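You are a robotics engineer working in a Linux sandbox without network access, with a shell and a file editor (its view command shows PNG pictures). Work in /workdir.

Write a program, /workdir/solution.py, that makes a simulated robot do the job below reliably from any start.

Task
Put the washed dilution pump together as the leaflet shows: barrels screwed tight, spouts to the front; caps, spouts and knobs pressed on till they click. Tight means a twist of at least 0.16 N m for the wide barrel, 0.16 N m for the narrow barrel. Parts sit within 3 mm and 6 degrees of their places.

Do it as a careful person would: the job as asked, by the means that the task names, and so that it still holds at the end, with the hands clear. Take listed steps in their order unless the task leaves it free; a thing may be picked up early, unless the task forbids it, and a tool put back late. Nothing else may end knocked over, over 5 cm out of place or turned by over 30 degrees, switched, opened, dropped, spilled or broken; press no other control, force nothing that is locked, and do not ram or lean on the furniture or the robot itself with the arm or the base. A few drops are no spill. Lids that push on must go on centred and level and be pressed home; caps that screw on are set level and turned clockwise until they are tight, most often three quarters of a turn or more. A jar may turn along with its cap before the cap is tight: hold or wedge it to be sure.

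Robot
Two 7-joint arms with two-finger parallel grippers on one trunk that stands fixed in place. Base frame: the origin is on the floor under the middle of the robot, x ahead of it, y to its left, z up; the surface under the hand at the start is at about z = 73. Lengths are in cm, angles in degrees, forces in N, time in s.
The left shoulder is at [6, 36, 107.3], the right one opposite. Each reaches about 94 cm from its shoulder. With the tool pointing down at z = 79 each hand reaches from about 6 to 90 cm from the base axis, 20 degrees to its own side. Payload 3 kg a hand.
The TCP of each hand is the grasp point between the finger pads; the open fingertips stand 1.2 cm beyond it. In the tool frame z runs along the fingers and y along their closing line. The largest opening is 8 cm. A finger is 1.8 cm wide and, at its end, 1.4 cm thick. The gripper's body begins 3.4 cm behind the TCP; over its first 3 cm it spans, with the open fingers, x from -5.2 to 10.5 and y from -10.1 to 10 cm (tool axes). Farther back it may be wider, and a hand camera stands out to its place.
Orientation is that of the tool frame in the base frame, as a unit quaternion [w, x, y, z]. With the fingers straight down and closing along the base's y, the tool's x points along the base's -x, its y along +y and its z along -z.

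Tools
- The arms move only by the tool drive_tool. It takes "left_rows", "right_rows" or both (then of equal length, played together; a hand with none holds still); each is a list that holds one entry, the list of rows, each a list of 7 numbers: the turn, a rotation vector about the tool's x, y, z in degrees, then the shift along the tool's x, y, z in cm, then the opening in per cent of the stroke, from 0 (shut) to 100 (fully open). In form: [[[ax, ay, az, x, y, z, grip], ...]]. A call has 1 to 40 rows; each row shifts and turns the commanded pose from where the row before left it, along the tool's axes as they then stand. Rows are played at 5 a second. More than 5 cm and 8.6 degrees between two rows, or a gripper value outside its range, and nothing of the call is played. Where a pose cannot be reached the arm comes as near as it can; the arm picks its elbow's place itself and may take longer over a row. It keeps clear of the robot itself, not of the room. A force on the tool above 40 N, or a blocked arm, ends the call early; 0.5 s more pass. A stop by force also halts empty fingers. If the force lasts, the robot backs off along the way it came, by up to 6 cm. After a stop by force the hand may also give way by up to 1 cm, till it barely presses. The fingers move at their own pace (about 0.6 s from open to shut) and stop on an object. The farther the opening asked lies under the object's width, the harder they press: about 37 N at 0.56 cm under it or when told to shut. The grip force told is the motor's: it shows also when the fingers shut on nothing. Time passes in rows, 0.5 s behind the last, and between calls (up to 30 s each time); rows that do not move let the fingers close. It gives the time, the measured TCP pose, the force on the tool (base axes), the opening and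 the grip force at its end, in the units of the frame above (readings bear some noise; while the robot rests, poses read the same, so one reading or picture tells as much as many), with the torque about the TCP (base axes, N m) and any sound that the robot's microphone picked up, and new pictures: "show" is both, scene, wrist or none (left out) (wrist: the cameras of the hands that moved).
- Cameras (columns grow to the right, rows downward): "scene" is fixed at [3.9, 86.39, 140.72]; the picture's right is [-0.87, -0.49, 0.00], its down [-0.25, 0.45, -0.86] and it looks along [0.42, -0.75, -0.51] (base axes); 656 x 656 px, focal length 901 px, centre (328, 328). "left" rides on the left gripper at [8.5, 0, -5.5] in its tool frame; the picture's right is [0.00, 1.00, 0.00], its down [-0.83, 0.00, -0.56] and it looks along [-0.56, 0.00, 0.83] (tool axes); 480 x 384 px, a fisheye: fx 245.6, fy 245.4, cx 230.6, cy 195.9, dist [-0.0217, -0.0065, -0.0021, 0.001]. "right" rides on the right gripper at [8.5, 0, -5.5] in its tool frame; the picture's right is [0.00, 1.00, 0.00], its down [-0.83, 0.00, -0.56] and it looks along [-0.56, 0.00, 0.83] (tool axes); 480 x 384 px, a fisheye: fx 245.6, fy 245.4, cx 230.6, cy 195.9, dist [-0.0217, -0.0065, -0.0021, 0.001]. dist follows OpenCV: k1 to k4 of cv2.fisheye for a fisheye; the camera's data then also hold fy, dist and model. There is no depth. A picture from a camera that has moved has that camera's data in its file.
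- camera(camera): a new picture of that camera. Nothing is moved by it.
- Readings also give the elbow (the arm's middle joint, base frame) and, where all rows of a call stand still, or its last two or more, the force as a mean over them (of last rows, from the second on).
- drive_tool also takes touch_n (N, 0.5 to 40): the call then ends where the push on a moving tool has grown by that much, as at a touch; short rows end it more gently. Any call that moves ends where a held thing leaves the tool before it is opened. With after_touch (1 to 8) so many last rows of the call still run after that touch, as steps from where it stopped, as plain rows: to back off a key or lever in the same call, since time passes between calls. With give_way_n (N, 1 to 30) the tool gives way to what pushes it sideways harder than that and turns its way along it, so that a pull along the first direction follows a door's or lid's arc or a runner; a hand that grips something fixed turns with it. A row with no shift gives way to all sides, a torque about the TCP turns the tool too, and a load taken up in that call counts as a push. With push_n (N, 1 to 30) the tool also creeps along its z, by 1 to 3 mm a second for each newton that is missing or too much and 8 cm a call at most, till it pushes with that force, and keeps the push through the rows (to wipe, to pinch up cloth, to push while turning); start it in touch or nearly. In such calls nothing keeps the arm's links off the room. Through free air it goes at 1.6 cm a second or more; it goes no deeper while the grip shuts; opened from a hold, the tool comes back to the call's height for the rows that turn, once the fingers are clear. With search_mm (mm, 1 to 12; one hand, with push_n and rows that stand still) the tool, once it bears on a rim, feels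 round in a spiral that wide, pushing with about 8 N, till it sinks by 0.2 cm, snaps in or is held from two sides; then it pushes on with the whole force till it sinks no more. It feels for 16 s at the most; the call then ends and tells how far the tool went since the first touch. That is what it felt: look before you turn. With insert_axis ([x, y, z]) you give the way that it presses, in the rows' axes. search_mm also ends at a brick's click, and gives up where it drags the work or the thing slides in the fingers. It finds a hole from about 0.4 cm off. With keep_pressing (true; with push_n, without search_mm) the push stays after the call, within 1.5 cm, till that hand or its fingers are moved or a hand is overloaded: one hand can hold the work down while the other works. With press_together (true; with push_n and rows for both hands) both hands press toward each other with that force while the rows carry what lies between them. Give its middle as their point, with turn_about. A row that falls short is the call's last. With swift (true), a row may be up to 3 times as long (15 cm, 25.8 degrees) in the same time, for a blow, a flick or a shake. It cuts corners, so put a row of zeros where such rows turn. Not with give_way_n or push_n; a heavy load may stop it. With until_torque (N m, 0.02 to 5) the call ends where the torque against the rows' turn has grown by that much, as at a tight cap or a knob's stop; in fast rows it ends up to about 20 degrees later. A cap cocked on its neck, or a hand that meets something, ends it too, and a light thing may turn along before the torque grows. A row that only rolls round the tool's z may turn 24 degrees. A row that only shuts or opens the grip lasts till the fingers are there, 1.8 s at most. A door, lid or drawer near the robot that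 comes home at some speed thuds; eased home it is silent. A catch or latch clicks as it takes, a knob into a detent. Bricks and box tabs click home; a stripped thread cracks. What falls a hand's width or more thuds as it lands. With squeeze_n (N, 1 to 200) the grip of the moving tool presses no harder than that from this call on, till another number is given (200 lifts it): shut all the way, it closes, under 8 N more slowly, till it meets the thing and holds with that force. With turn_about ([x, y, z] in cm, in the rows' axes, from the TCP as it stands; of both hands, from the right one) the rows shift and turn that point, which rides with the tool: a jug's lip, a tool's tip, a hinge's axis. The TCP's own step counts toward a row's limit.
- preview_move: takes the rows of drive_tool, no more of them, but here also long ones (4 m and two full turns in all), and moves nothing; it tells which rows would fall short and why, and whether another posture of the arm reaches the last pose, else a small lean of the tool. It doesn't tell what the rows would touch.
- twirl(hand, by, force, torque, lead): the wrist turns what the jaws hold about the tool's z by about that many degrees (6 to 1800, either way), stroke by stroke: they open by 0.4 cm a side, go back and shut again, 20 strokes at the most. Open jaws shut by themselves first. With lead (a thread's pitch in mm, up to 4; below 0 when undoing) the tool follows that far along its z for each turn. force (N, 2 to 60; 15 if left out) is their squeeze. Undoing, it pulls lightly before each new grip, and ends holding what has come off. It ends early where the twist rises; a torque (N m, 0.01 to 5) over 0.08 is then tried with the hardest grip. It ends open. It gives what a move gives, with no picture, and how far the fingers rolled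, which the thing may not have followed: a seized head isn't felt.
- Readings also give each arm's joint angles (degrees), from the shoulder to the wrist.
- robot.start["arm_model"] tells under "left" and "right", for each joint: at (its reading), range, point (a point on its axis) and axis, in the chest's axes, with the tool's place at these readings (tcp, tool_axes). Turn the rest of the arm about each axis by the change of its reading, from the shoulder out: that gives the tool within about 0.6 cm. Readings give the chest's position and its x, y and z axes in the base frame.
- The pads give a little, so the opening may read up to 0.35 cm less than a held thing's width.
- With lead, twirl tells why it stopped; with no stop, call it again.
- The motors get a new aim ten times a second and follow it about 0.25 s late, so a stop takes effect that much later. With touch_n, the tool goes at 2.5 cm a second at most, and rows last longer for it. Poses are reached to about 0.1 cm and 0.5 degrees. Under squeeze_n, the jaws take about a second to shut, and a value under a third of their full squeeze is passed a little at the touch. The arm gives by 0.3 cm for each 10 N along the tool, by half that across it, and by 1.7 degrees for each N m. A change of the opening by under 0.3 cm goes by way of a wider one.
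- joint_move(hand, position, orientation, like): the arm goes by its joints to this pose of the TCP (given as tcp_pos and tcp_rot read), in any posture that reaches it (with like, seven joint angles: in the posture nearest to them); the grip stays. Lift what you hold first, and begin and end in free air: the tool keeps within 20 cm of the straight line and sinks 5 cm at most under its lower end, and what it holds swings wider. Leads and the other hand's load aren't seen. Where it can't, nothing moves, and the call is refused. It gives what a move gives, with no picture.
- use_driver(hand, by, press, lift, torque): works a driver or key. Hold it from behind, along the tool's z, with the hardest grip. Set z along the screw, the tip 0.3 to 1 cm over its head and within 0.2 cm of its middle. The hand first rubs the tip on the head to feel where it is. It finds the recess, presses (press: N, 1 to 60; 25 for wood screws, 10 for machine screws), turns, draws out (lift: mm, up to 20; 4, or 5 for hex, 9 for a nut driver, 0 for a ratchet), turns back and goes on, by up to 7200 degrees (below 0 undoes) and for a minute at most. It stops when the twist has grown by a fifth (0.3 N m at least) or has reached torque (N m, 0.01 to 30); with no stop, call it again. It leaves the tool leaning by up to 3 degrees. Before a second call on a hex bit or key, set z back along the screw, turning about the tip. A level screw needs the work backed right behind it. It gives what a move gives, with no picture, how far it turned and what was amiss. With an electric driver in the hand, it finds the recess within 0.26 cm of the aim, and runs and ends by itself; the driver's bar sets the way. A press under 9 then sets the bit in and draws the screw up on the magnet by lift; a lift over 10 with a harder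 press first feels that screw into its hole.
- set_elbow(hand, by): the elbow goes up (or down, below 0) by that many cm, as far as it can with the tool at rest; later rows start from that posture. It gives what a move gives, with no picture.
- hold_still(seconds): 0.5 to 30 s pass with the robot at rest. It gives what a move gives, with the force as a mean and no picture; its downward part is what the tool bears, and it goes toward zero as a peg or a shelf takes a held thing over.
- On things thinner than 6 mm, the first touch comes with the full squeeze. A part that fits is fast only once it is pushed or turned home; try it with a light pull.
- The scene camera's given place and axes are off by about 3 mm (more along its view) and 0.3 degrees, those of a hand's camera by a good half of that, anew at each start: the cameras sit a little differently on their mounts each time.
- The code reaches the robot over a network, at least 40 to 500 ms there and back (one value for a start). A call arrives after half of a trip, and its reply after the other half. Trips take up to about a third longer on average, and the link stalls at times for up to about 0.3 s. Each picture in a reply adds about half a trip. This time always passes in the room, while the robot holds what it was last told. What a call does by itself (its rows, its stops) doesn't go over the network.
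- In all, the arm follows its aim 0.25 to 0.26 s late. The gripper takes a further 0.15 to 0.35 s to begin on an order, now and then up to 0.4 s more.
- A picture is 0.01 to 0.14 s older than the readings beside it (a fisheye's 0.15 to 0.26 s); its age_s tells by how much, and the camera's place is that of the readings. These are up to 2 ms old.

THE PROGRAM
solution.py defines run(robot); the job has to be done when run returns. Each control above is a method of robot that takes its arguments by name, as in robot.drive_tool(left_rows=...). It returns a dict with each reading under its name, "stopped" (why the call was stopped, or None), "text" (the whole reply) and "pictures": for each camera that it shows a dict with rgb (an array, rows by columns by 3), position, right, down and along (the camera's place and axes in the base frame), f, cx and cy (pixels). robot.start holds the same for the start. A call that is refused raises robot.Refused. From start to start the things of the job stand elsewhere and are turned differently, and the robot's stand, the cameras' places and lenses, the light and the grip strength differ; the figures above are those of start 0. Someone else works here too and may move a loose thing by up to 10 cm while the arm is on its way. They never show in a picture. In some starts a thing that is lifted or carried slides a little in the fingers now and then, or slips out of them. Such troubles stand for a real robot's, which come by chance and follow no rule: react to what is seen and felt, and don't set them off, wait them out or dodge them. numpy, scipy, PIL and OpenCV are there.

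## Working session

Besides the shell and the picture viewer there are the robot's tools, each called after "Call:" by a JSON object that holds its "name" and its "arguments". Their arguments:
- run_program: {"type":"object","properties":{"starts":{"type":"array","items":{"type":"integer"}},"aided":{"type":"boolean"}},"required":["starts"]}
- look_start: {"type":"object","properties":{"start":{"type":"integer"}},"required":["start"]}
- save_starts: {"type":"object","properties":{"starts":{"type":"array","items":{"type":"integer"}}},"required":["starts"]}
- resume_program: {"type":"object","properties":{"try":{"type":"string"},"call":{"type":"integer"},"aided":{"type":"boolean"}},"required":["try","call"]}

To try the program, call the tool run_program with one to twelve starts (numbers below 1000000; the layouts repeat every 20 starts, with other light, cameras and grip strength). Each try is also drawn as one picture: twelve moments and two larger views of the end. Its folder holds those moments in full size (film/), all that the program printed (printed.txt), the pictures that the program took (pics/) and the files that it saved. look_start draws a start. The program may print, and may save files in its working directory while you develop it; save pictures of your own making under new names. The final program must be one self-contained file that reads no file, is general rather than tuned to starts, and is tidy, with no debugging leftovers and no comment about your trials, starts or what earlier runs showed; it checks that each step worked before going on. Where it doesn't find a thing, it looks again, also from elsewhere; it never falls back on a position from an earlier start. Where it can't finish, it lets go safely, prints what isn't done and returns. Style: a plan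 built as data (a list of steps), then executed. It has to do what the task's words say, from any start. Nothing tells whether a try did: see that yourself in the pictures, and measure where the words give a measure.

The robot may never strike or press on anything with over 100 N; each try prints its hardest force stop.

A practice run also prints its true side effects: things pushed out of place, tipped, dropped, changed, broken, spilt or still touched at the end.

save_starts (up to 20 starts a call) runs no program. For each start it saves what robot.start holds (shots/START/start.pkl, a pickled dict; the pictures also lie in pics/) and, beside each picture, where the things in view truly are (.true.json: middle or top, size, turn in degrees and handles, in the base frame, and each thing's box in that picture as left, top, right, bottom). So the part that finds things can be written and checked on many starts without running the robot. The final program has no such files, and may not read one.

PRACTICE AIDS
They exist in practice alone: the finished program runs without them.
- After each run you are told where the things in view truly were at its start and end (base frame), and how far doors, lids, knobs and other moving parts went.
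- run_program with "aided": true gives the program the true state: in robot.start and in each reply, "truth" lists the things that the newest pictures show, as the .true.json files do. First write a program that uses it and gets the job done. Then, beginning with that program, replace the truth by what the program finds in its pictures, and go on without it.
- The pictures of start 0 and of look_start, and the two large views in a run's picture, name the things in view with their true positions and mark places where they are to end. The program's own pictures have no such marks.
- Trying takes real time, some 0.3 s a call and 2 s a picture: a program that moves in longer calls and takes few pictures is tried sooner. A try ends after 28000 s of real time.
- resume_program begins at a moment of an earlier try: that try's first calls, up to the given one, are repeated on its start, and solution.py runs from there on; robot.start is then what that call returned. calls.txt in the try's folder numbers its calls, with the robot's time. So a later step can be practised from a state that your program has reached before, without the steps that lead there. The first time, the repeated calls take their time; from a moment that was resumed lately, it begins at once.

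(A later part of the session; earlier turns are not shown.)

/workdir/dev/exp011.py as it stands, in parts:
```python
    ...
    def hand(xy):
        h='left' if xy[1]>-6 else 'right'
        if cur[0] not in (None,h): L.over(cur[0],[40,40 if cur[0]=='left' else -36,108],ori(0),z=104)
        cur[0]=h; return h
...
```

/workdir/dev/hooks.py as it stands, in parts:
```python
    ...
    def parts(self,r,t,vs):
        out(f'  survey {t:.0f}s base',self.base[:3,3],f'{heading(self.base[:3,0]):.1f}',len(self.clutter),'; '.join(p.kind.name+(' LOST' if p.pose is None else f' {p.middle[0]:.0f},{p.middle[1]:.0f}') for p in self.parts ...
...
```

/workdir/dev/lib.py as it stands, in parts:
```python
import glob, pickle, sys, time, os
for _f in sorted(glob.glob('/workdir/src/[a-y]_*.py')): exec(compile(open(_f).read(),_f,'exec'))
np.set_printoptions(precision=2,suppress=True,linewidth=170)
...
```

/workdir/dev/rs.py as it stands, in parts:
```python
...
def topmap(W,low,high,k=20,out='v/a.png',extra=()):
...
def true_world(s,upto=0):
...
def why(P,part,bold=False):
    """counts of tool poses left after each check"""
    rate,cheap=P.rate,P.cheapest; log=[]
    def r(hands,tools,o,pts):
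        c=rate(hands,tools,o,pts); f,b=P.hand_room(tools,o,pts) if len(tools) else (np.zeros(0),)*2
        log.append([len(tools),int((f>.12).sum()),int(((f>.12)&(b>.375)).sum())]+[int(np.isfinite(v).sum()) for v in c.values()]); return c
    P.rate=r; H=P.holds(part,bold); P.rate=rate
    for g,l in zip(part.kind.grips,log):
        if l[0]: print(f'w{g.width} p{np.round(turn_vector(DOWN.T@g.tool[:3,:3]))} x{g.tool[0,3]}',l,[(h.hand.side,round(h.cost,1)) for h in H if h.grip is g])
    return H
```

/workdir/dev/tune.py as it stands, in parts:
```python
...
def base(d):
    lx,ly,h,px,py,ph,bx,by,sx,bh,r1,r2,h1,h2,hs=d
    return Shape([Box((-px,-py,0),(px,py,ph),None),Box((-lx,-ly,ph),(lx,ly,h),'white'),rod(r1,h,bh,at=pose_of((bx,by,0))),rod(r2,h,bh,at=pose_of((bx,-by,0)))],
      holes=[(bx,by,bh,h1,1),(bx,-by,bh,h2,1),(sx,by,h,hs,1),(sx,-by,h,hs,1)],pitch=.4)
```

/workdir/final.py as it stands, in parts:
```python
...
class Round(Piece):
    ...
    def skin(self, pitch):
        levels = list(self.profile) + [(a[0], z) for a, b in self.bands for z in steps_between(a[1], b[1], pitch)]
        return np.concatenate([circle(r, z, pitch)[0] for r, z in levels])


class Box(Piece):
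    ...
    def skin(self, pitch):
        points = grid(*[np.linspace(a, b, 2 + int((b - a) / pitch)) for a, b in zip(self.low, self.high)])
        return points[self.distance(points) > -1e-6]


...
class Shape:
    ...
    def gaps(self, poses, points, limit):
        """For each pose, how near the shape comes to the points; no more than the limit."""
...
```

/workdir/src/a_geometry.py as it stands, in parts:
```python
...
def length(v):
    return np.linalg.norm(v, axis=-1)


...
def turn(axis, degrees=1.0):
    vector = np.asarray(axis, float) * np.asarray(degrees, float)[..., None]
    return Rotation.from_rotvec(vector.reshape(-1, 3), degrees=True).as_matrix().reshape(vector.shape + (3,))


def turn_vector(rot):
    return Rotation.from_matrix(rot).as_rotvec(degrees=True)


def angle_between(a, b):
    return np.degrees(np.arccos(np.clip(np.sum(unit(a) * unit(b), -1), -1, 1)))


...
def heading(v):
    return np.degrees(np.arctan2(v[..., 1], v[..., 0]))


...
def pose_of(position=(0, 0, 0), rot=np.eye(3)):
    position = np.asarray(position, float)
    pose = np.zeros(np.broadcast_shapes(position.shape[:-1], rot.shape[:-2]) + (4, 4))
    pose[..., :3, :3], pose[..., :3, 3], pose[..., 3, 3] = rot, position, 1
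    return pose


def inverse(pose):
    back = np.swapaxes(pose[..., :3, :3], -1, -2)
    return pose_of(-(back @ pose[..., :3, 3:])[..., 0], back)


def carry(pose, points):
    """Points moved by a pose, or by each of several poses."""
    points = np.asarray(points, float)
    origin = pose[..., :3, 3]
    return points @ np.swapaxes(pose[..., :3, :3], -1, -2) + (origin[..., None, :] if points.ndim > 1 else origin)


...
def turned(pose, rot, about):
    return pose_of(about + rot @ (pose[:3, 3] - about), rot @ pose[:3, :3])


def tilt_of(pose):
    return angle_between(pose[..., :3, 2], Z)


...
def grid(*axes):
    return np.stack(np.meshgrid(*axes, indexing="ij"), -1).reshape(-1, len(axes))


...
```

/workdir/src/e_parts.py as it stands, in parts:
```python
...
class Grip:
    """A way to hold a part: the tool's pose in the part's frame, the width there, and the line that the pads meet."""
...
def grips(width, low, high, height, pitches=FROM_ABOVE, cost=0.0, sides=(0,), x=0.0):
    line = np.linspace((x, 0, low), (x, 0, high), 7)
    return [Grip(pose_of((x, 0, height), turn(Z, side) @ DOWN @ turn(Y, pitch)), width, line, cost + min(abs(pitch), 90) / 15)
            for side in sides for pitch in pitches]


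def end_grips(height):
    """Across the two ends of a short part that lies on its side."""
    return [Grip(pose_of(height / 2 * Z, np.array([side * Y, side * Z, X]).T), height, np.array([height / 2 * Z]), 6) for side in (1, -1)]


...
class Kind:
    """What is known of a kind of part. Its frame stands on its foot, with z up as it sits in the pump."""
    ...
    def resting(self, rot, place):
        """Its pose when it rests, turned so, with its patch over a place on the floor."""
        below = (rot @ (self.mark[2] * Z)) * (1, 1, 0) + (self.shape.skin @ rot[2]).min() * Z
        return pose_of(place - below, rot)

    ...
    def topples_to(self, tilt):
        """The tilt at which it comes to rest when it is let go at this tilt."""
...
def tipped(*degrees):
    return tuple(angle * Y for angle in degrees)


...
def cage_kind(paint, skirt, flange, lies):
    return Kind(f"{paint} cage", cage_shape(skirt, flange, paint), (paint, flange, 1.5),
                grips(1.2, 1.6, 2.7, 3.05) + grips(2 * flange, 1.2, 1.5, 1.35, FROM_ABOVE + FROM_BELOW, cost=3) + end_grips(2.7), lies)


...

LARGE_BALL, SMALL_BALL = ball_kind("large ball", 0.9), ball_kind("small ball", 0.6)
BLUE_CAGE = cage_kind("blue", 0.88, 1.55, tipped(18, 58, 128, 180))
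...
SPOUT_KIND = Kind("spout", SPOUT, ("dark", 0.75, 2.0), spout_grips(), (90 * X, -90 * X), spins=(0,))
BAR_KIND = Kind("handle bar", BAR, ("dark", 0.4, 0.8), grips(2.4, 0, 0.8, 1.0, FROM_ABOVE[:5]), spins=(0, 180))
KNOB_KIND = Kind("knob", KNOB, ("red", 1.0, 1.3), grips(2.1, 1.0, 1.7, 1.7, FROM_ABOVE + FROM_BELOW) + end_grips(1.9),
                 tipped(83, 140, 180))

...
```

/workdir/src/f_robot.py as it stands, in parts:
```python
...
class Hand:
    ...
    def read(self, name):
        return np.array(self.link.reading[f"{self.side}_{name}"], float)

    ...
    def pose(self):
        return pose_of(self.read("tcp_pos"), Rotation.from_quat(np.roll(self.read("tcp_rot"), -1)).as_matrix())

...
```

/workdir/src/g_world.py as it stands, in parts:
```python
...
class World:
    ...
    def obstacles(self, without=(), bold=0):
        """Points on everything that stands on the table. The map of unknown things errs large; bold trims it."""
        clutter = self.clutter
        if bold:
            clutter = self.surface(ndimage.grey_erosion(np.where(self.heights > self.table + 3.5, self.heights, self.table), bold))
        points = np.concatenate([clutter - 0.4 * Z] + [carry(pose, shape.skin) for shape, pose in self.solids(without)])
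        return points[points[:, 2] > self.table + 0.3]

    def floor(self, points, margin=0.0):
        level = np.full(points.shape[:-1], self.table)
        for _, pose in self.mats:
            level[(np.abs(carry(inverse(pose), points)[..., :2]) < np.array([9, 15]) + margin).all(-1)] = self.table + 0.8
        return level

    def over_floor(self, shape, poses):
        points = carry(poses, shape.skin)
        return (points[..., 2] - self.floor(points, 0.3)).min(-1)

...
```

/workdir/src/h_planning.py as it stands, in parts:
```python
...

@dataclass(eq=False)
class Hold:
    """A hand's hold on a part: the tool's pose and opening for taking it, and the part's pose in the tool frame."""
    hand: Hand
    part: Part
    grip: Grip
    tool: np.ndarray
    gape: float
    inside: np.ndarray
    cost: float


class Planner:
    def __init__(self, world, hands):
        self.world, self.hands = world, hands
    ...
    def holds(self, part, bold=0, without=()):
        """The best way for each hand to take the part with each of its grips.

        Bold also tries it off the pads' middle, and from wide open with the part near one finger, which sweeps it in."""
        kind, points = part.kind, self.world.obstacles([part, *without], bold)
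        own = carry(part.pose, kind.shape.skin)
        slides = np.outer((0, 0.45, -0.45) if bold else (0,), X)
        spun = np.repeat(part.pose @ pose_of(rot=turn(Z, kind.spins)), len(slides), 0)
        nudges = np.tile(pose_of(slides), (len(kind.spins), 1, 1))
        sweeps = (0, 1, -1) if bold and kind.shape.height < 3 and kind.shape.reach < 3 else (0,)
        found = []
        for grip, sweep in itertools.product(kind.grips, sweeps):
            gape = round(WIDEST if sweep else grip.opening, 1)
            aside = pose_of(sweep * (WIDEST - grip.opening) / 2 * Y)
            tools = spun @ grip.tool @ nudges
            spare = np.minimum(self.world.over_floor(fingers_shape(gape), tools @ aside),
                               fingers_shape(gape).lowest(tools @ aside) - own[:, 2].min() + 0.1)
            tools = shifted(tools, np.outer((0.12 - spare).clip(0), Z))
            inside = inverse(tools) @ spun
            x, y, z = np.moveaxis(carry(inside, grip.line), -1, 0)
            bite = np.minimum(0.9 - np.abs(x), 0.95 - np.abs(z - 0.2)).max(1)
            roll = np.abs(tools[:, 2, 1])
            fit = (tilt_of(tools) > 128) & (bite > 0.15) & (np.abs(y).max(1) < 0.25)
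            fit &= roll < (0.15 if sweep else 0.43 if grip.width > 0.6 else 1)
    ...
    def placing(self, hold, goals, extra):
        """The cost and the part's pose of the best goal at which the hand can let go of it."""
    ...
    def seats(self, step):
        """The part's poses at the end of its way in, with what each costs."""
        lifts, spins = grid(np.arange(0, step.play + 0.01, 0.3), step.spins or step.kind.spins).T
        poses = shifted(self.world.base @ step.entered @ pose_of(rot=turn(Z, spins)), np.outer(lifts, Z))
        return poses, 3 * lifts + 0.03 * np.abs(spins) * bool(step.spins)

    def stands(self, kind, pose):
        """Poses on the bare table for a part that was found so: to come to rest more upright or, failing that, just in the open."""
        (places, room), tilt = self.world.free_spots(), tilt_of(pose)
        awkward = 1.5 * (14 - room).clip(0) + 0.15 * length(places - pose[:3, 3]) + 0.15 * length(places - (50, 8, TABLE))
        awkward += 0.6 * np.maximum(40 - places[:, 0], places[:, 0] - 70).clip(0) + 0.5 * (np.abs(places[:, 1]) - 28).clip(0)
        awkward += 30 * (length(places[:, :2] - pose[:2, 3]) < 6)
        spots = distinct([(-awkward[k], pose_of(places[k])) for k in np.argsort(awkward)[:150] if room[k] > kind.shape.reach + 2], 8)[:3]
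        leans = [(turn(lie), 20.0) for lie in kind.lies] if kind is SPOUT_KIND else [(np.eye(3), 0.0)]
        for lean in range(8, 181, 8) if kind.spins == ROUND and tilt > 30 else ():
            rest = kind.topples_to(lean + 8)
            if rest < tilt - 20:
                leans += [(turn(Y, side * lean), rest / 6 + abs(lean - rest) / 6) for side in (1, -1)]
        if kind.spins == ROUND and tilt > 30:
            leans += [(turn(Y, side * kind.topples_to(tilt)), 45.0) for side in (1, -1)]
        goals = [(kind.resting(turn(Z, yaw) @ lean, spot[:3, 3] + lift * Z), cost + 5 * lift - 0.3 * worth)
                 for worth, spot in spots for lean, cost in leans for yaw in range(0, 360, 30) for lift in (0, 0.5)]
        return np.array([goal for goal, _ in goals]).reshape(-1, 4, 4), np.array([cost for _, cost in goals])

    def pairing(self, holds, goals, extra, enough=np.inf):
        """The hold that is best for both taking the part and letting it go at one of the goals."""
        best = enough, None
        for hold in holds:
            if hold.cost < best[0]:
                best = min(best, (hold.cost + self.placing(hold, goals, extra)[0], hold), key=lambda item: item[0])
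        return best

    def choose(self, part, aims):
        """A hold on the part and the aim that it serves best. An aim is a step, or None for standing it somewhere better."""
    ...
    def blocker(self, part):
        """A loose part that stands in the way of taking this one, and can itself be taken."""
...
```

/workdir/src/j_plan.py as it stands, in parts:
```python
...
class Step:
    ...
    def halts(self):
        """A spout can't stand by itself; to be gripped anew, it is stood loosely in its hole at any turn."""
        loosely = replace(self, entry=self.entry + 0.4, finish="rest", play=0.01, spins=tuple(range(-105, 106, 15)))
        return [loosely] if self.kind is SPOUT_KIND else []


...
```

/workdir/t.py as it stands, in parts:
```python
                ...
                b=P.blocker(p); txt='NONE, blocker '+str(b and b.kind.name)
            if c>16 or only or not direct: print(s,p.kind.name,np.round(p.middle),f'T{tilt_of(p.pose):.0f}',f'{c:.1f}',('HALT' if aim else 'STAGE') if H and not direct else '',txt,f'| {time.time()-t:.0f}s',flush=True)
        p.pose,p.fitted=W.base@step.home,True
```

View /workdir/v/a.png

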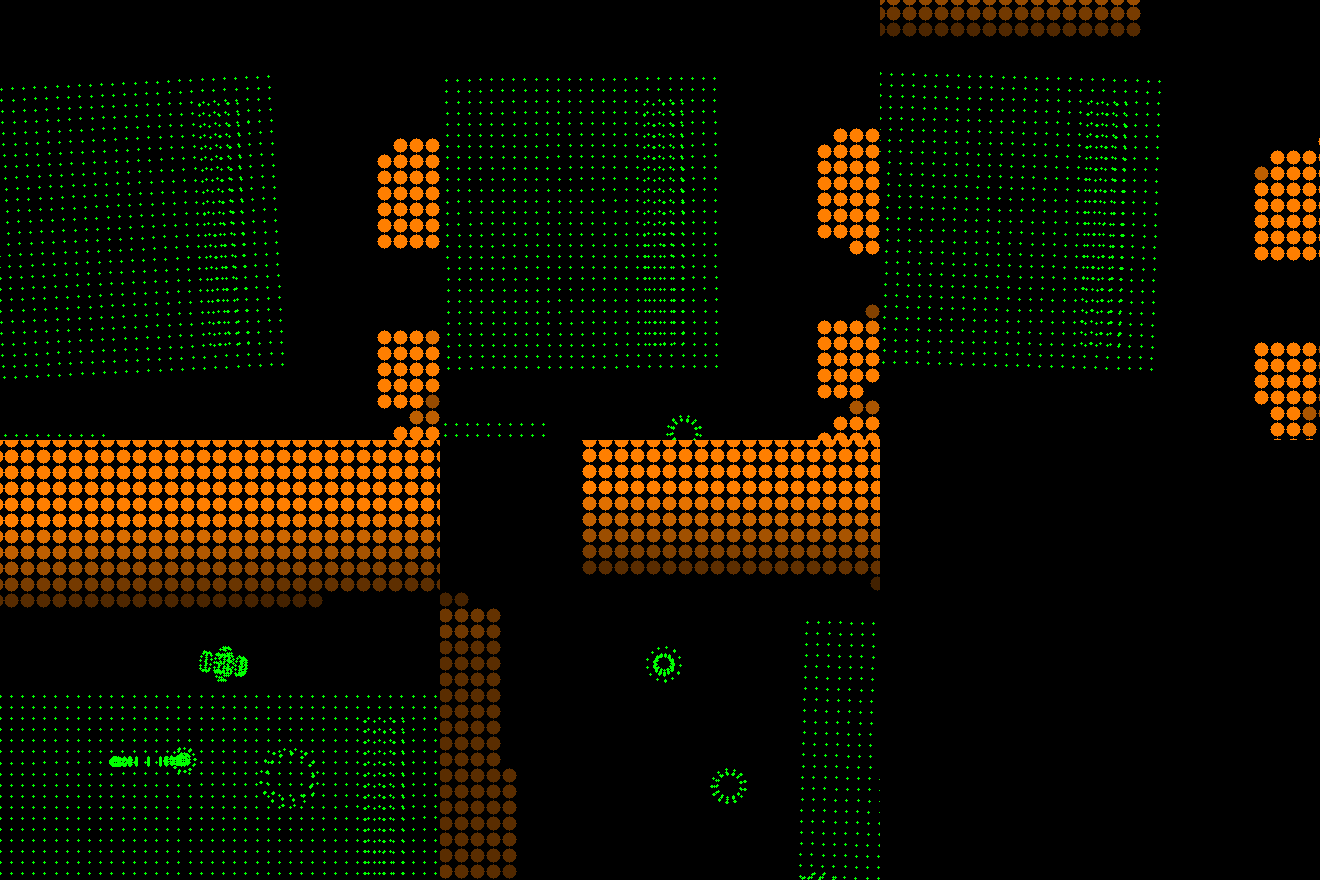

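```bash
cd /workdir && cat > dev/ed.py <<'P'
def sub(f,a,b,n=1):
    s=open(f).read(); assert a in s,(f,a); open(f,'w').write(s.replace(a,b,n))
def between(f,a,b,new):
    s=open(f).read(); i=s.index(a); j=s.index(b,i) if b else len(s); open(f,'w').write(s[:i]+new+s[j:])
a,b,c,d,e,f,g,h,i,j=['/workdir/src/'+n+'.py' for n in 'a_geometry b_shapes c_vision d_finding e_parts f_robot g_world h_planning i_skills j_plan'.split()]
P
python3 - <<'P'
exec(open('/workdir/dev/ed.py').read())
between(e,"def end_grips(","@dataclass(eq=False)\nclass Kind",'''def pinches(shape, pose):
    """Grips with a level closing line, from any side, on a part that lies so: good enough to fetch it into the open."""
    points = carry(pose, np.concatenate([carry(piece.at, piece.skin(0.25)) for piece in shape.pieces]))
    centre = points[length(points - points.mean(0)).argmin()] if shape.reach > 3.5 else points.mean(0)
    found = []
    for yaw in ROUND:
        upright = pose_of((*centre[:2], max(centre[2], points[:, 2].min() + 1.3)), turn(Z, yaw) @ DOWN)
        local = carry(inverse(upright), points)
        local = local[(np.abs(local[:, 0]) < 0.9) & (np.abs(local[:, 2] - 0.2) < 0.95)]
        if len(local):
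            a, b = (local[np.abs(local[:, 1] - side) < 0.06].mean(0) for side in (local[:, 1].min(), local[:, 1].max()))
            if angle_between(b - a, Y) < 25:
                contact = inverse(pose) @ upright @ pose_of((a + b) / 2)
                found += [Grip(contact @ pose_of(rot=turn(Y, pitch)), np.ptp(local[:, 1]), contact[None, :3, 3], 6 + abs(pitch) / 15, (0,))
                          for pitch in (0, 15, -15, 30, 45)]
    return found


''')
sub(e,"    cost: float\n\n    @property\n    def opening","    cost: float\n    spins: tuple = ()       # the part's turns about its z that it serves, if not all those of its kind\n\n    @property\n    def opening")
sub(e," + end_grips(2.7), lies)",", lies)")
sub(e," + end_grips(1.9),\n                 tipped(83, 140, 180))",", tipped(83, 140, 180))")
sub(e,'''BAR_KIND = Kind("handle bar", BAR, ("dark", 0.4, 0.8), grips(2.4, 0, 0.8, 1.0, FROM_ABOVE[:5]), spins=(0, 180))''',
'''BAR_KIND = Kind("handle bar", BAR, ("dark", 0.4, 0.8), bar_grips(), spins=(0, 180))''')
sub(e,'''LARGE_BALL, SMALL_BALL =''','''def bar_grips():
    """Across it, best at its middle; failing that, with the hand rolled about it."""
    square = [grip for x in range(-5, 6) for grip in grips(2.4, 0, 0.8, 1.0, FROM_ABOVE[:4], cost=0.8 * abs(x), x=x)]
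    return square + [replace(grip, tool=turned(grip.tool, turn(X, roll), 0.4 * Z), width=2.5, cost=grip.cost + 10)
                     for grip in square[::4] for roll in (14, -14)]


LARGE_BALL, SMALL_BALL =''')
between(h,"        Bold also tries it off","        for grip, sweep in",'''        Bold also tries other pinches, the rim of the pads, and wide open fingers of which one sweeps the part in."""
        kind, points = part.kind, self.world.obstacles([part, *without], bold)
        own = carry(part.pose, kind.shape.skin)
        slides = (0, 0.45, -0.45) if bold and kind is not BAR_KIND else (0,)
        sweeps = (0, 1, -1) if bold and kind.shape.height < 3 and kind.shape.reach < 3 else (0,)
        choices = kind.grips + (pinches(kind.shape, part.pose) if bold and tilt_of(part.pose) > 30 else [])
        found = []
''')
sub(h,"itertools.product(kind.grips, sweeps):","itertools.product(choices, sweeps):")
sub(h,"            tools = spun @ grip.tool @ nudges\n","""            spins, slid = grid(grip.spins or kind.spins, slides).T
            spun = part.pose @ pose_of(rot=turn(Z, spins))
            tools = spun @ grip.tool @ pose_of(np.outer(slid, X))
            if tilt_of(tools).max() < 128:
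                continue
""")
between(h,"        leans = [(turn(lie), 20.0)","        for lean in range(8, 181","""        leans = [(pose[:3, :3], 45.0)] + [(np.eye(3), 0.0)] * (kind is not SPOUT_KIND)
""")
sub(h,"""        if kind.spins == ROUND and tilt > 30:
            leans += [(turn(Y, side * kind.topples_to(tilt)), 45.0) for side in (1, -1)]
""","")
sub('dev/rs.py',"    for g,l in zip(part.kind.grips,log):\n        if l[0]: print(f'w{g.width} p{np.round(turn_vector(DOWN.T@g.tool[:3,:3]))} x{g.tool[0,3]}',l,[(h.hand.side,round(h.cost,1)) for h in H if h.grip is g])","    print('poses, fingers ok, body ok, left, right:',np.sum(log,0),'holds',[(h.hand.side,round(h.cost,1)) for h in H[:5]])")
P
sed -n '/def holds/,/def placing/p' src/h_planning.py | head -30; export OMP_NUM_THREADS=1; cat o1.txt | tail -7; (ONLY="handle bar" python3 t.py 13 14 17 0 1 2 3 4 5 6 7 8 9 10 11 12 15 16 18 19 > o2.txt 2>&1 &) ; ONLY="orange cage" python3 t.py 4;  ONLY="knob" python3 t.py 10 18; sleep 45; cat o2.txt
```

```text
    def holds(self, part, bold=0, without=()):
        """The best way for each hand to take the part with each of its grips.

        Bold also tries other pinches, the rim of the pads, and wide open fingers of which one sweeps the part in."""
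        kind, points = part.kind, self.world.obstacles([part, *without], bold)
        own = carry(part.pose, kind.shape.skin)
        slides = (0, 0.45, -0.45) if bold and kind is not BAR_KIND else (0,)
        sweeps = (0, 1, -1) if bold and kind.shape.height < 3 and kind.shape.reach < 3 else (0,)
        choices = kind.grips + (pinches(kind.shape, part.pose) if bold and tilt_of(part.pose) > 30 else [])
        found = []
        for grip, sweep in itertools.product(choices, sweeps):
            gape = round(WIDEST if sweep else grip.opening, 1)
            aside = pose_of(sweep * (WIDEST - grip.opening) / 2 * Y)
            spins, slid = grid(grip.spins or kind.spins, slides).T
            spun = part.pose @ pose_of(rot=turn(Z, spins))
            tools = spun @ grip.tool @ pose_of(np.outer(slid, X))
            if tilt_of(tools).max() < 128:
                continue
            spare = np.minimum(self.world.over_floor(fingers_shape(gape), tools @ aside),
                               fingers_shape(gape).lowest(tools @ aside) - own[:, 2].min() + 0.1)
            tools = shifted(tools, np.outer((0.12 - spare).clip(0), Z))
            inside = inverse(tools) @ spun
            x, y, z = np.moveaxis(carry(inside, grip.line), -1, 0)
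            bite = np.minimum(0.9 - np.abs(x), 0.95 - np.abs(z - 0.2)).max(1)
            roll = np.abs(tools[:, 2, 1])
            fit = (tilt_of(tools) > 128) & (bite > 0.15) & (np.abs(y).max(1) < 0.25)
            fit &= roll < (0.15 if sweep else 0.43 if grip.width > 0.6 else 1)
            for miss in part.misses:
                fit &= (length(tools[:, :3, 3] - miss[:3, 3]) > 1.5) | (length(turn_vector(tools[:, :3, :3] @ miss[:3, :3].T)) > 25)
            if fit.any():
17 handle bar [ 83. -26.  75.] T2 99.0  NONE, blocker None | 1s
16 spout [ 88. -10.  77.] T4 18.7 HALT right pick 14.2 tilt 26 w0.5 x2.1 | put tilt 28 0 | 4s
16 knob [ 90. -20.  75.] T1 17.1  right pick 17.0 tilt 29 w2.1 x0.0 | put tilt 30 0 | 3s
18 spout [ 75. -21.  77.] T4 99.0  NONE, blocker None | 37s
18 spout [57. 15. 77.] T4 18.7 HALT left pick 14.2 tilt 32 w0.5 x2.1 | put tilt 28 0 | 7s
18 knob [73.  2. 74.] T180 99.0  NONE, blocker None | 20s
18 knob [74.  5. 74.] T149 99.0  NONE, blocker None | 4s
4 orange cage [ 84. -15.  74.] T108 99.0  NONE, blocker narrow barrel | 13s
10 knob [51. 40. 74.] T83 76.6 STAGE left pick 21.4 tilt 45 w2.3856708240178293 x0.022546478805597014 | put tilt 45 83 | 2s
10 knob [ 71. -13.  75.] T1 1.9  right pick 1.5 tilt 16 w2.1 x0.0 | put tilt 15 0 | 1s
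18 knob [73.  2. 74.] T180 99.0  NONE, blocker knob | 28s
18 knob [74.  5. 74.] T149 45.5 STAGE right pick 19.5 tilt 30 w2.231630280777562 x-0.01555731351302233 | put tilt 17 112 | 9s
13 handle bar [ 78. -30.  75.] T1 10.5  right pick 10.5 tilt 1 w2.4 x-4.0 | put tilt 0 0 | 1s
14 handle bar [ 72. -25.  75.] T1 10.1  right pick 10.1 tilt 1 w2.4 x-4.0 | put tilt 0 0 | 1s
17 handle bar [ 83. -26.  75.] T2 10.7  right pick 10.7 tilt 2 w2.4 x5.0 | put tilt 0 0 | 1s
0 handle bar [ 72. -24.  75.] T2 5.7  right pick 5.7 tilt 2 w2.4 x-3.0 | put tilt 0 0 | 4s
1 handle bar [ 73. -23.  75.] T5 0.8  right pick 0.8 tilt 5 w2.4 x0.0 | put tilt 0 0 | 4s
2 handle bar [ 77. -20.  75.] T3 5.9  right pick 5.9 tilt 3 w2.4 x0.0 | put tilt 0 0 | 3s
3 handle bar [ 82. -25.  75.] T1 7.4  right pick 7.4 tilt 1 w2.4 x-4.0 | put tilt 0 0 | 1s
4 handle bar [ 72. -25.  75.] T2 7.8  right pick 7.8 tilt 2 w2.4 x-4.0 | put tilt 0 0 | 0s
5 handle bar [ 71. -25.  75.] T3 6.9  right pick 6.9 tilt 3 w2.4 x-2.0 | put tilt 0 0 | 2s
6 handle bar [ 73. -34.  75.] T0 4.4  right pick 4.4 tilt 0 w2.4 x-4.0 | put tilt 0 0 | 2s
7 handle bar [ 77. -30.  75.] T0 6.8  right pick 6.8 tilt 0 w2.4 x-4.0 | put tilt 0 0 | 1s
8 handle bar [ 72. -25.  75.] T1 6.1  right pick 6.1 tilt 1 w2.4 x-3.0 | put tilt 0 0 | 3s
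9 handle bar [ 72. -24.  75.] T2 4.6  right pick 4.6 tilt 2 w2.4 x0.0 | put tilt 0 0 | 3s
10 handle bar [ 72. -25.  75.] T2 6.4  right pick 6.4 tilt 2 w2.4 x3.0 | put tilt 0 0 | 1s
11 handle bar [ 72. -25.  75.] T1 6.6  right pick 6.6 tilt 1 w2.4 x0.0 | put tilt 0 0 | 3s
12 handle bar [ 71. -24.  75.] T0 1.9  right pick 1.9 tilt 0 w2.4 x0.0 | put tilt 0 0 | 3s
15 handle bar [ 77. -29.  75.] T0 1.0  right pick 1.0 tilt 0 w2.4 x0.0 | put tilt 0 0 | 2s
16 handle bar [ 82. -25.  75.] T2 11.5  right pick 11.5 tilt 2 w2.4 x-5.0 | put tilt 0 0 | 1s
18 handle bar [63. 30. 75.] T5 8.0  left pick 8.0 tilt 5 w2.4 x-3.0 | put tilt 0 0 | 2s
19 handle bar [ 78. -30.  75.] T1 6.7  right pick 6.7 tilt 1 w2.4 x-4.0 | put tilt 0 0 | 1s
```

```bash
cd /workdir && cat > t2.py <<'P'
from dev.rs import *
cv2.setNumThreads(1)
F,W,P=true_world(18,10); topmap(W,(25,-50),(105,60),8,'v/b.png')
print(W.base[:3,3],heading(W.base[:3,0]))
for k in (10,11):
    p=W.parts[k]; print(p.middle,heading(p.pose[:3,0])); H=why(P,p)
    for aim in (PLAN[10],PLAN[11],PLAN[10].halts[0],PLAN[11].halts[0]): print(P.pairing(H,*P.seats(aim))[0])
a=cv2.imread('shots/18/pics/000_scene.png'); b=cv2.imread('v/b.png'); b=np.pad(b,((0,656-len(b)),(0,0),(0,0)))
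cv2.imwrite('v/a.png',np.hstack([a,b]))
P
OMP_NUM_THREADS=1 python3 t2.py
```

```text
[82.18 11.97 72.96] -179.95732478721035
[ 74.98 -21.27  77.23] -93.92955697308267
poses, fingers ok, body ok, left, right: [84 84 76  0 55] holds [('right', np.float64(0.1)), ('right', np.float64(0.7)), ('right', np.float64(0.7)), ('right', np.float64(0.9)), ('right', np.float64(0.9))]
inf
inf
inf
inf
[57.43 15.29 77.04] -95.95789241914882
poses, fingers ok, body ok, left, right: [82 82 51 42 20] holds [('left', np.float64(1.0)), ('left', np.float64(1.1)), ('left', np.float64(1.2)), ('left', np.float64(2.0)), ('left', np.float64(2.0))]
inf
inf
inf
18.729336459563832
```

View /workdir/v/a.png

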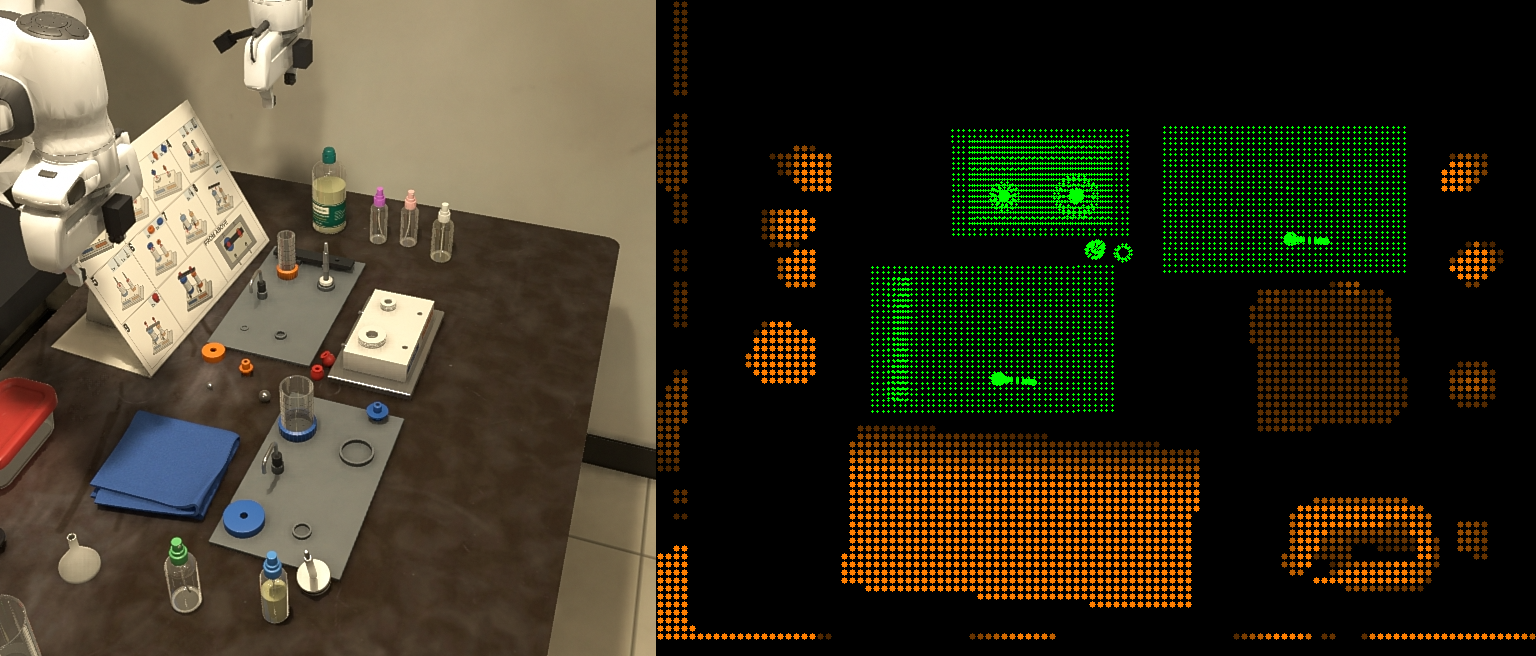

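```bash
cd /workdir && cat > mc.py <<'P'
from dev.rs import *
cv2.setNumThreads(1)
seed=int(sys.argv[1]); rng=np.random.default_rng(seed)
for k in map(int,sys.argv[3:]):
  step=PLAN[k]; kind=step.kind
  for n in range(int(sys.argv[2])):
    s=int(rng.choice([0,2,3,5,6,7,9,12,13,16])); F,W,P=true_world(s,k); p=W.parts[k]; start=p.middle; p.pose=None
    lies=[l for l in kind.lies if length(l)>30] or [0*Z]; lie=lies[n%len(lies)]
    while True:
        at=start+rng.uniform(0,.7)**2*(W.base[:3,3]-start)+rng.normal(0,3,3); at[2]=W.floor(at[None])[0]
        pose=kind.resting(turn(Z,rng.uniform(0,360))@turn(lie),at)
        if kind.shape.gaps(pose[None],W.obstacles(),2)[0]>.5 and W.over_floor(kind.shape,pose)>-.1: break
    W.put(p,pose); t=time.time(); log=[]
    for it in range(6):
        H,aim=P.choose(p,[step,*step.halts,None])
        if H is None:
            b=P.blocker(p); log.append('NONE '+str(b and b.kind.name))
            if b is None: break
            b.pose=None; continue
        c,g=P.placing(H,*(P.seats(aim) if aim else P.stands(kind,p.pose)))
        if aim is step: log.append(f'done {H.cost+c:.0f}'); break
        if aim: W.put(p,g); log.append(f'halt {H.cost+c:.0f}'); continue
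        if kind.spins==ROUND:
            rest=kind.topples_to(tilt_of(g)); m=carry(g,kind.shape.middle); m[2]=W.table
            log.append(f'{tilt_of(g):.0f}>{rest}'); g=kind.resting(turn(Z,heading(g[:3,2]))@turn(Y,rest),m)
        else: log.append('moved')
        W.put(p,g)
    print(kind.name,s,np.round(at[:2]),f'T{length(lie):.0f}',log,f'{time.time()-t:.0f}s',flush=True)
P
export OMP_NUM_THREADS=1; (timeout 570 python3 mc.py 1 6 2 3 4 5 6 7 > o1.txt 2>&1 &) ; timeout 570 python3 mc.py 2 6 10 11 13 8 9 12; cat o1.txt
```

```text
spout 13 [63. 12.] T90 ['halt 25', 'done 17'] 4s
spout 3 [71. 25.] T90 ['halt 22', 'done 16'] 2s
spout 3 [66. 23.] T90 ['halt 19', 'done 9'] 3s
spout 2 [64. 21.] T90 ['halt 21', 'done 14'] 3s
spout 9 [55. 19.] T90 ['halt 19', 'done 10'] 4s
spout 13 [60. 24.] T90 ['halt 21', 'done 17'] 3s
spout 6 [ 74. -19.] T90 ['moved', 'halt 22', 'done 13'] 5s
spout 13 [ 81. -10.] T90 ['moved', 'halt 28', 'halt 20', 'halt 15', 'done 12'] 11s
spout 0 [76. -6.] T90 ['halt 18', 'done 10'] 3s
spout 9 [67. -8.] T90 ['moved', 'moved', 'halt 19', 'halt 20', 'done 8'] 15s
spout 9 [ 74. -10.] T90 ['halt 18', 'done 10'] 3s
spout 16 [69. 25.] T90 ['halt 17', 'halt 22', 'done 8'] 7s
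knob 3 [61. 10.] T83 ['done 11'] 1s
knob 6 [71. -4.] T140 ['112>90', 'done 9'] 8s
knob 2 [73. -9.] T180 ['112>90', 'done 9'] 4s
knob 9 [37. -0.] T83 ['done 9'] 1s
knob 13 [69. -6.] T140 ['done 20'] 1s
knob 0 [ 65. -10.] T180 ['112>90', 'done 11'] 5s
blue cap 6 [53.  1.] T90 ['done 7'] 1s
blue cap 16 [61. 10.] T180 ['180>180', '180>180', '180>180', '180>180', '180>180', '180>180'] 28s
blue cap 13 [76.  5.] T90 ['done 10'] 1s
blue cap 13 [69. -1.] T180 ['180>180', '180>180', '180>180', '180>180', '180>180', '180>180'] 32s
blue cap 9 [74. 15.] T90 ['done 9'] 1s
blue cap 2 [47. 38.] T180 ['180>180', '180>180', '180>180', '180>180', '180>180', '180>180'] 32s
orange cap 9 [ 69. -13.] T90 ['done 13'] 1s
orange cap 5 [74.  5.] T180 ['180>180', '180>180', '180>180', '180>180', '180>180', '180>180'] 29s
orange cap 5 [67. -6.] T90 ['done 15'] 0s
orange cap 7 [77.  2.] T180 ['180>180', '180>180', '180>180', '180>180', '180>180', '180>180'] 34s
orange cap 0 [62. -3.] T90 ['done 13'] 5s
orange cap 2 [ 61. -29.] T180 ['NONE None'] 21s
handle bar 9 [ 69. -14.] T0 ['done 7'] 3s
handle bar 0 [ 64. -21.] T0 ['done 5'] 2s
handle bar 16 [ 80. -27.] T0 ['done 5'] 2s
handle bar 12 [ 72. -26.] T0 ['done 8'] 0s
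handle bar 13 [ 70. -23.] T0 ['done 6'] 2s
handle bar 16 [ 80. -21.] T0 ['done 2'] 2s
blue cage 6 [50.  1.] T58 ['done 12'] 1s
blue cage 7 [42.  8.] T128 ['80>58', 'done 7'] 10s
blue cage 13 [63. 28.] T180 ['136>128', '88>58', 'done 8'] 13s
blue cage 7 [31. 13.] T58 ['24>0', 'done 2'] 3s
blue cage 6 [41. -2.] T128 ['88>58', 'done 6'] 46s
blue cage 6 [47. 28.] T180 ['136>128', '88>58', 'done 6'] 16s
orange cage 5 [66. -4.] T68 ['done 5'] 1s
orange cage 9 [65.  2.] T108 ['96>66', 'done 6'] 63s
orange cage 0 [68.  6.] T180 ['128>110', '80>66', 'done 8'] 20s
orange cage 9 [64. -1.] T68 ['done 10'] 0s
orange cage 16 [ 76. -13.] T108 ['108>66', 'done 5'] 12s
orange cage 0 [75.  0.] T180 ['136>110', '64>66', 'done 11'] 21s
wide barrel 5 [61. 12.] T92 ['92>92', '92>92', 'done 7'] 9s
wide barrel 13 [60. 12.] T180 ['96>92', '92>92', '92>92', '92>92', '92>92', '92>92'] 38s
wide barrel 2 [67. 15.] T92 ['done 12'] 1s
wide barrel 5 [59. 10.] T180 ['96>92', 'done 7'] 20s
wide barrel 2 [64. 20.] T92 ['done 15'] 1s
```

```bash
cd /workdir && cat o1.txt | tail -n +18; pkill -f mc.py; cat > t2.py <<'P'
from dev.rs import *
cv2.setNumThreads(1)
for s in map(int,sys.argv[1:]):
  for k in (4,5,6,7,10,11,13):
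    F,W,P=true_world(s,k); p=W.parts[k]; kind=p.kind; step=PLAN[k]; pose=p.pose; p.pose=None
    at=P.stands(kind,pose)[0][0]; at=carry(at,kind.shape.middle); at[2]=W.table
    lie=[l for l in kind.lies if 80<length(l)<110][0]; row=[]
    for hd in range(0,360,45):
        R=turn(lie); R=turn(Z,hd-heading(R[:,2]))@R
        W.put(p,kind.resting(R,at)); H=P.holds(p); row.append(P.pairing(H,*P.seats((step.halts or [step])[0]))[0])
    print(s,kind.name,np.round(at),np.round(row),flush=True)
P
export OMP_NUM_THREADS=1; (python3 t2.py 5 > o1.txt &) ; python3 t2.py 13; sleep 5; cat o1.txt
```

```text
wide barrel 9 [57.  9.] T180 ['96>92', 'done 10'] 20s
narrow barrel 12 [ 72. -18.] T92 ['92>92', '92>92', '92>92', '92>92', '92>92', '92>92'] 16s
narrow barrel 5 [ 77. -18.] T180 ['104>92', '92>92', 'done 25'] 18s
narrow barrel 16 [ 79. -15.] T92 ['done 23'] 4s
narrow barrel 3 [ 82. -21.] T180 ['112>92', 'done 11'] 8s
narrow barrel 0 [ 76. -16.] T92 ['92>92', '92>92', '92>92', 'done 18'] 17s
narrow barrel 13 [ 73. -21.] T180 ['104>92', '92>92', '92>92', '92>92', '92>92', '92>92'] 26s
wide plunger 12 [29. 42.] T102 ['102>102', 'done 9'] 6s
wide plunger 7 [60. 11.] T102 ['done 16'] 1s
wide plunger 12 [36. 35.] T102 ['102>102', 'done 10'] 26s
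wide plunger 9 [63. 26.] T102 ['done 16'] 0s
wide plunger 9 [60. 19.] T102 ['done 11'] 1s
wide plunger 12 [41. 24.] T102 ['done 9'] 1s
narrow plunger 5 [ 69. -20.] T96 ['done 16'] 1s
narrow plunger 9 [ 63. -16.] T96 ['done 10'] 1s
narrow plunger 3 [ 80. -21.] T96 ['96>96', 'done 11'] 3s
narrow plunger 16 [ 77. -18.] T96 ['96>96', 'done 11'] 2s
narrow plunger 3 [ 73. -15.] T96 ['96>96', 'done 16'] 1s
narrow plunger 5 [ 63. -19.] T96 ['done 10'] 1s
13 wide barrel [40.  8. 73.] [11.  6.  7. inf inf inf  6. 15.]
13 narrow barrel [40.  2. 73.] [inf inf 12. inf inf inf  9. inf]
13 wide plunger [40.  6. 73.] [10. 10. 13. inf inf inf 11. 12.]
13 narrow plunger [40.  0. 73.] [11. 12. 11. inf inf 19. 12. 11.]
13 spout [40. 12. 73.] [inf 21. 23. inf inf inf 25. 22.]
13 spout [40.  4. 73.] [19. 16. 22. inf inf inf 26. 20.]
13 knob [40.  2. 73.] [ 6.  6.  9. 13. 12. 13. 10.  6.]
5 wide barrel [38.  6. 73.] [12.  5.  7.  6.  7.  5. 11. inf]
5 narrow barrel [ 40. -28.  73.] [inf 12.  9.  8. 19. 27. inf inf]
5 wide plunger [38.  6. 73.] [14. 11. 12. 12. 12.  9. inf inf]
5 narrow plunger [ 40. -28.  73.] [18. 11. 10. 12. 16. 17. inf inf]
5 spout [ 40. -26.  73.] [17. inf 22. 22. 22. 24. 20. inf]
5 spout [38.  8. 73.] [19. 17. 19. 20. 19. 20. 28. inf]
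5 knob [72. 10. 73.] [6. 6. 6. 7. 8. 9. 9. 6.]
```

```bash
cd /workdir; ls; wc -l src/*; cat dev/mk.sh dev/build.sh dev/ed.py dev/lg.sh dev/sp.sh; ls runs | tail -20
```

```text
__pycache__
dev
final.py
mc.py
mont.py
mount0.pkl
o1.txt
o2.txt
pics
runs
shots
solution.py
src
start0
t.py
t2.py
t3.py
tr.py
ts.py
v
   101 src/a_geometry.py
   243 src/b_shapes.py
   207 src/c_vision.py
   200 src/d_finding.py
   171 src/e_parts.py
   196 src/f_robot.py
   241 src/g_world.py
   251 src/h_planning.py
   398 src/i_skills.py
    68 src/j_plan.py
  2076 total
#!/bin/bash
# development version of solution.py; $1 = extra arguments of dev_run
cat > /workdir/solution.py <<EOT
import os; os.environ['OMP_NUM_THREADS']=os.environ['OPENBLAS_NUM_THREADS']='1'
def run(robot):
    G={'__name__':'__main__'}
    exec(open('/workdir/dev/lib.py').read(),G); exec(compile(open('/workdir/dev/hooks.py').read(),'hooks','exec'),G)
    G['cv2'].setNumThreads(1); G['dev_run'](robot,$1)
EOT
rm -f /workdir/STOP
#!/bin/bash
# the self-contained program
cd /workdir; python3 - <<'P'
import glob
parts=[open(f).read().strip('\n') for f in sorted(glob.glob('src/[a-y]_*.py'))]
open('final.py','w').write('\n\n\n'.join(parts)+'\n')
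P
python3 -c "import runpy; runpy.run_path('final.py')" && wc final.py
def sub(f,a,b,n=1):
    s=open(f).read(); assert a in s,(f,a); open(f,'w').write(s.replace(a,b,n))
def between(f,a,b,new):
    s=open(f).read(); i=s.index(a); j=s.index(b,i) if b else len(s); open(f,'w').write(s[:i]+new+s[j:])
a,b,c,d,e,f,g,h,i,j=['/workdir/src/'+n+'.py' for n in 'a_geometry b_shapes c_vision d_finding e_parts f_robot g_world h_planning i_skills j_plan'.split()]
#!/bin/bash
# the unusual lines of a run's log: dev/lg.sh 017_start5 [from-pattern]
grep -vE "calibrate|^ +File|\^|^    |in place$|recognise.* 4 .*err|in hand 0.[012]|sink True|seated True|take .* cost [0-9]\.|holds|pairing" /workdir/runs/$1*/log.txt | sed 's/np.float64//g; s/  */ /g' | cut -c1-${2:-170} | awk '{k=$0; sub(/^\[[^]]*\]/,"",k); if(k!=p) print; p=k}'
#!/bin/bash
# calls a..b of a run, short: dev/sp.sh 017_start5 a b
awk -v a=$2 -v b=$3 '$1=="##"{if(on)print;next} {on=($1>=a&&$1<=b); if(on)print}' /workdir/runs/$1*/spy.txt | sed -E "s/\[[0-9]+\] //; s/, 'insert_axis': \[[^]]*\]//; s/'position.*'like': \[[^]]*\]//; s/drive_tool //; s/'(left|right)_rows'/n/; s/; the commanded pose.*(got|measured one)//; s/stopped in row ([0-9]+) \((left|right) hand\): the force on the tool changed by as much as was asked/TOUCH \1/; s/the (left|right) tool went since the first touch/went/; s/'//g; s/, /,/g; s/np.float64//g; s/  +/ /g" | cut -c1-${4:-190}
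014_start6
014_start7
015_start13
015_start15
015_start16
015_start17
015_start18
015_start19
016_start0
016_start2
016_start5
016_start9
017_start0
017_start12
017_start14
017_start5
017_start6
017_start7
017_start8
017_start9
```

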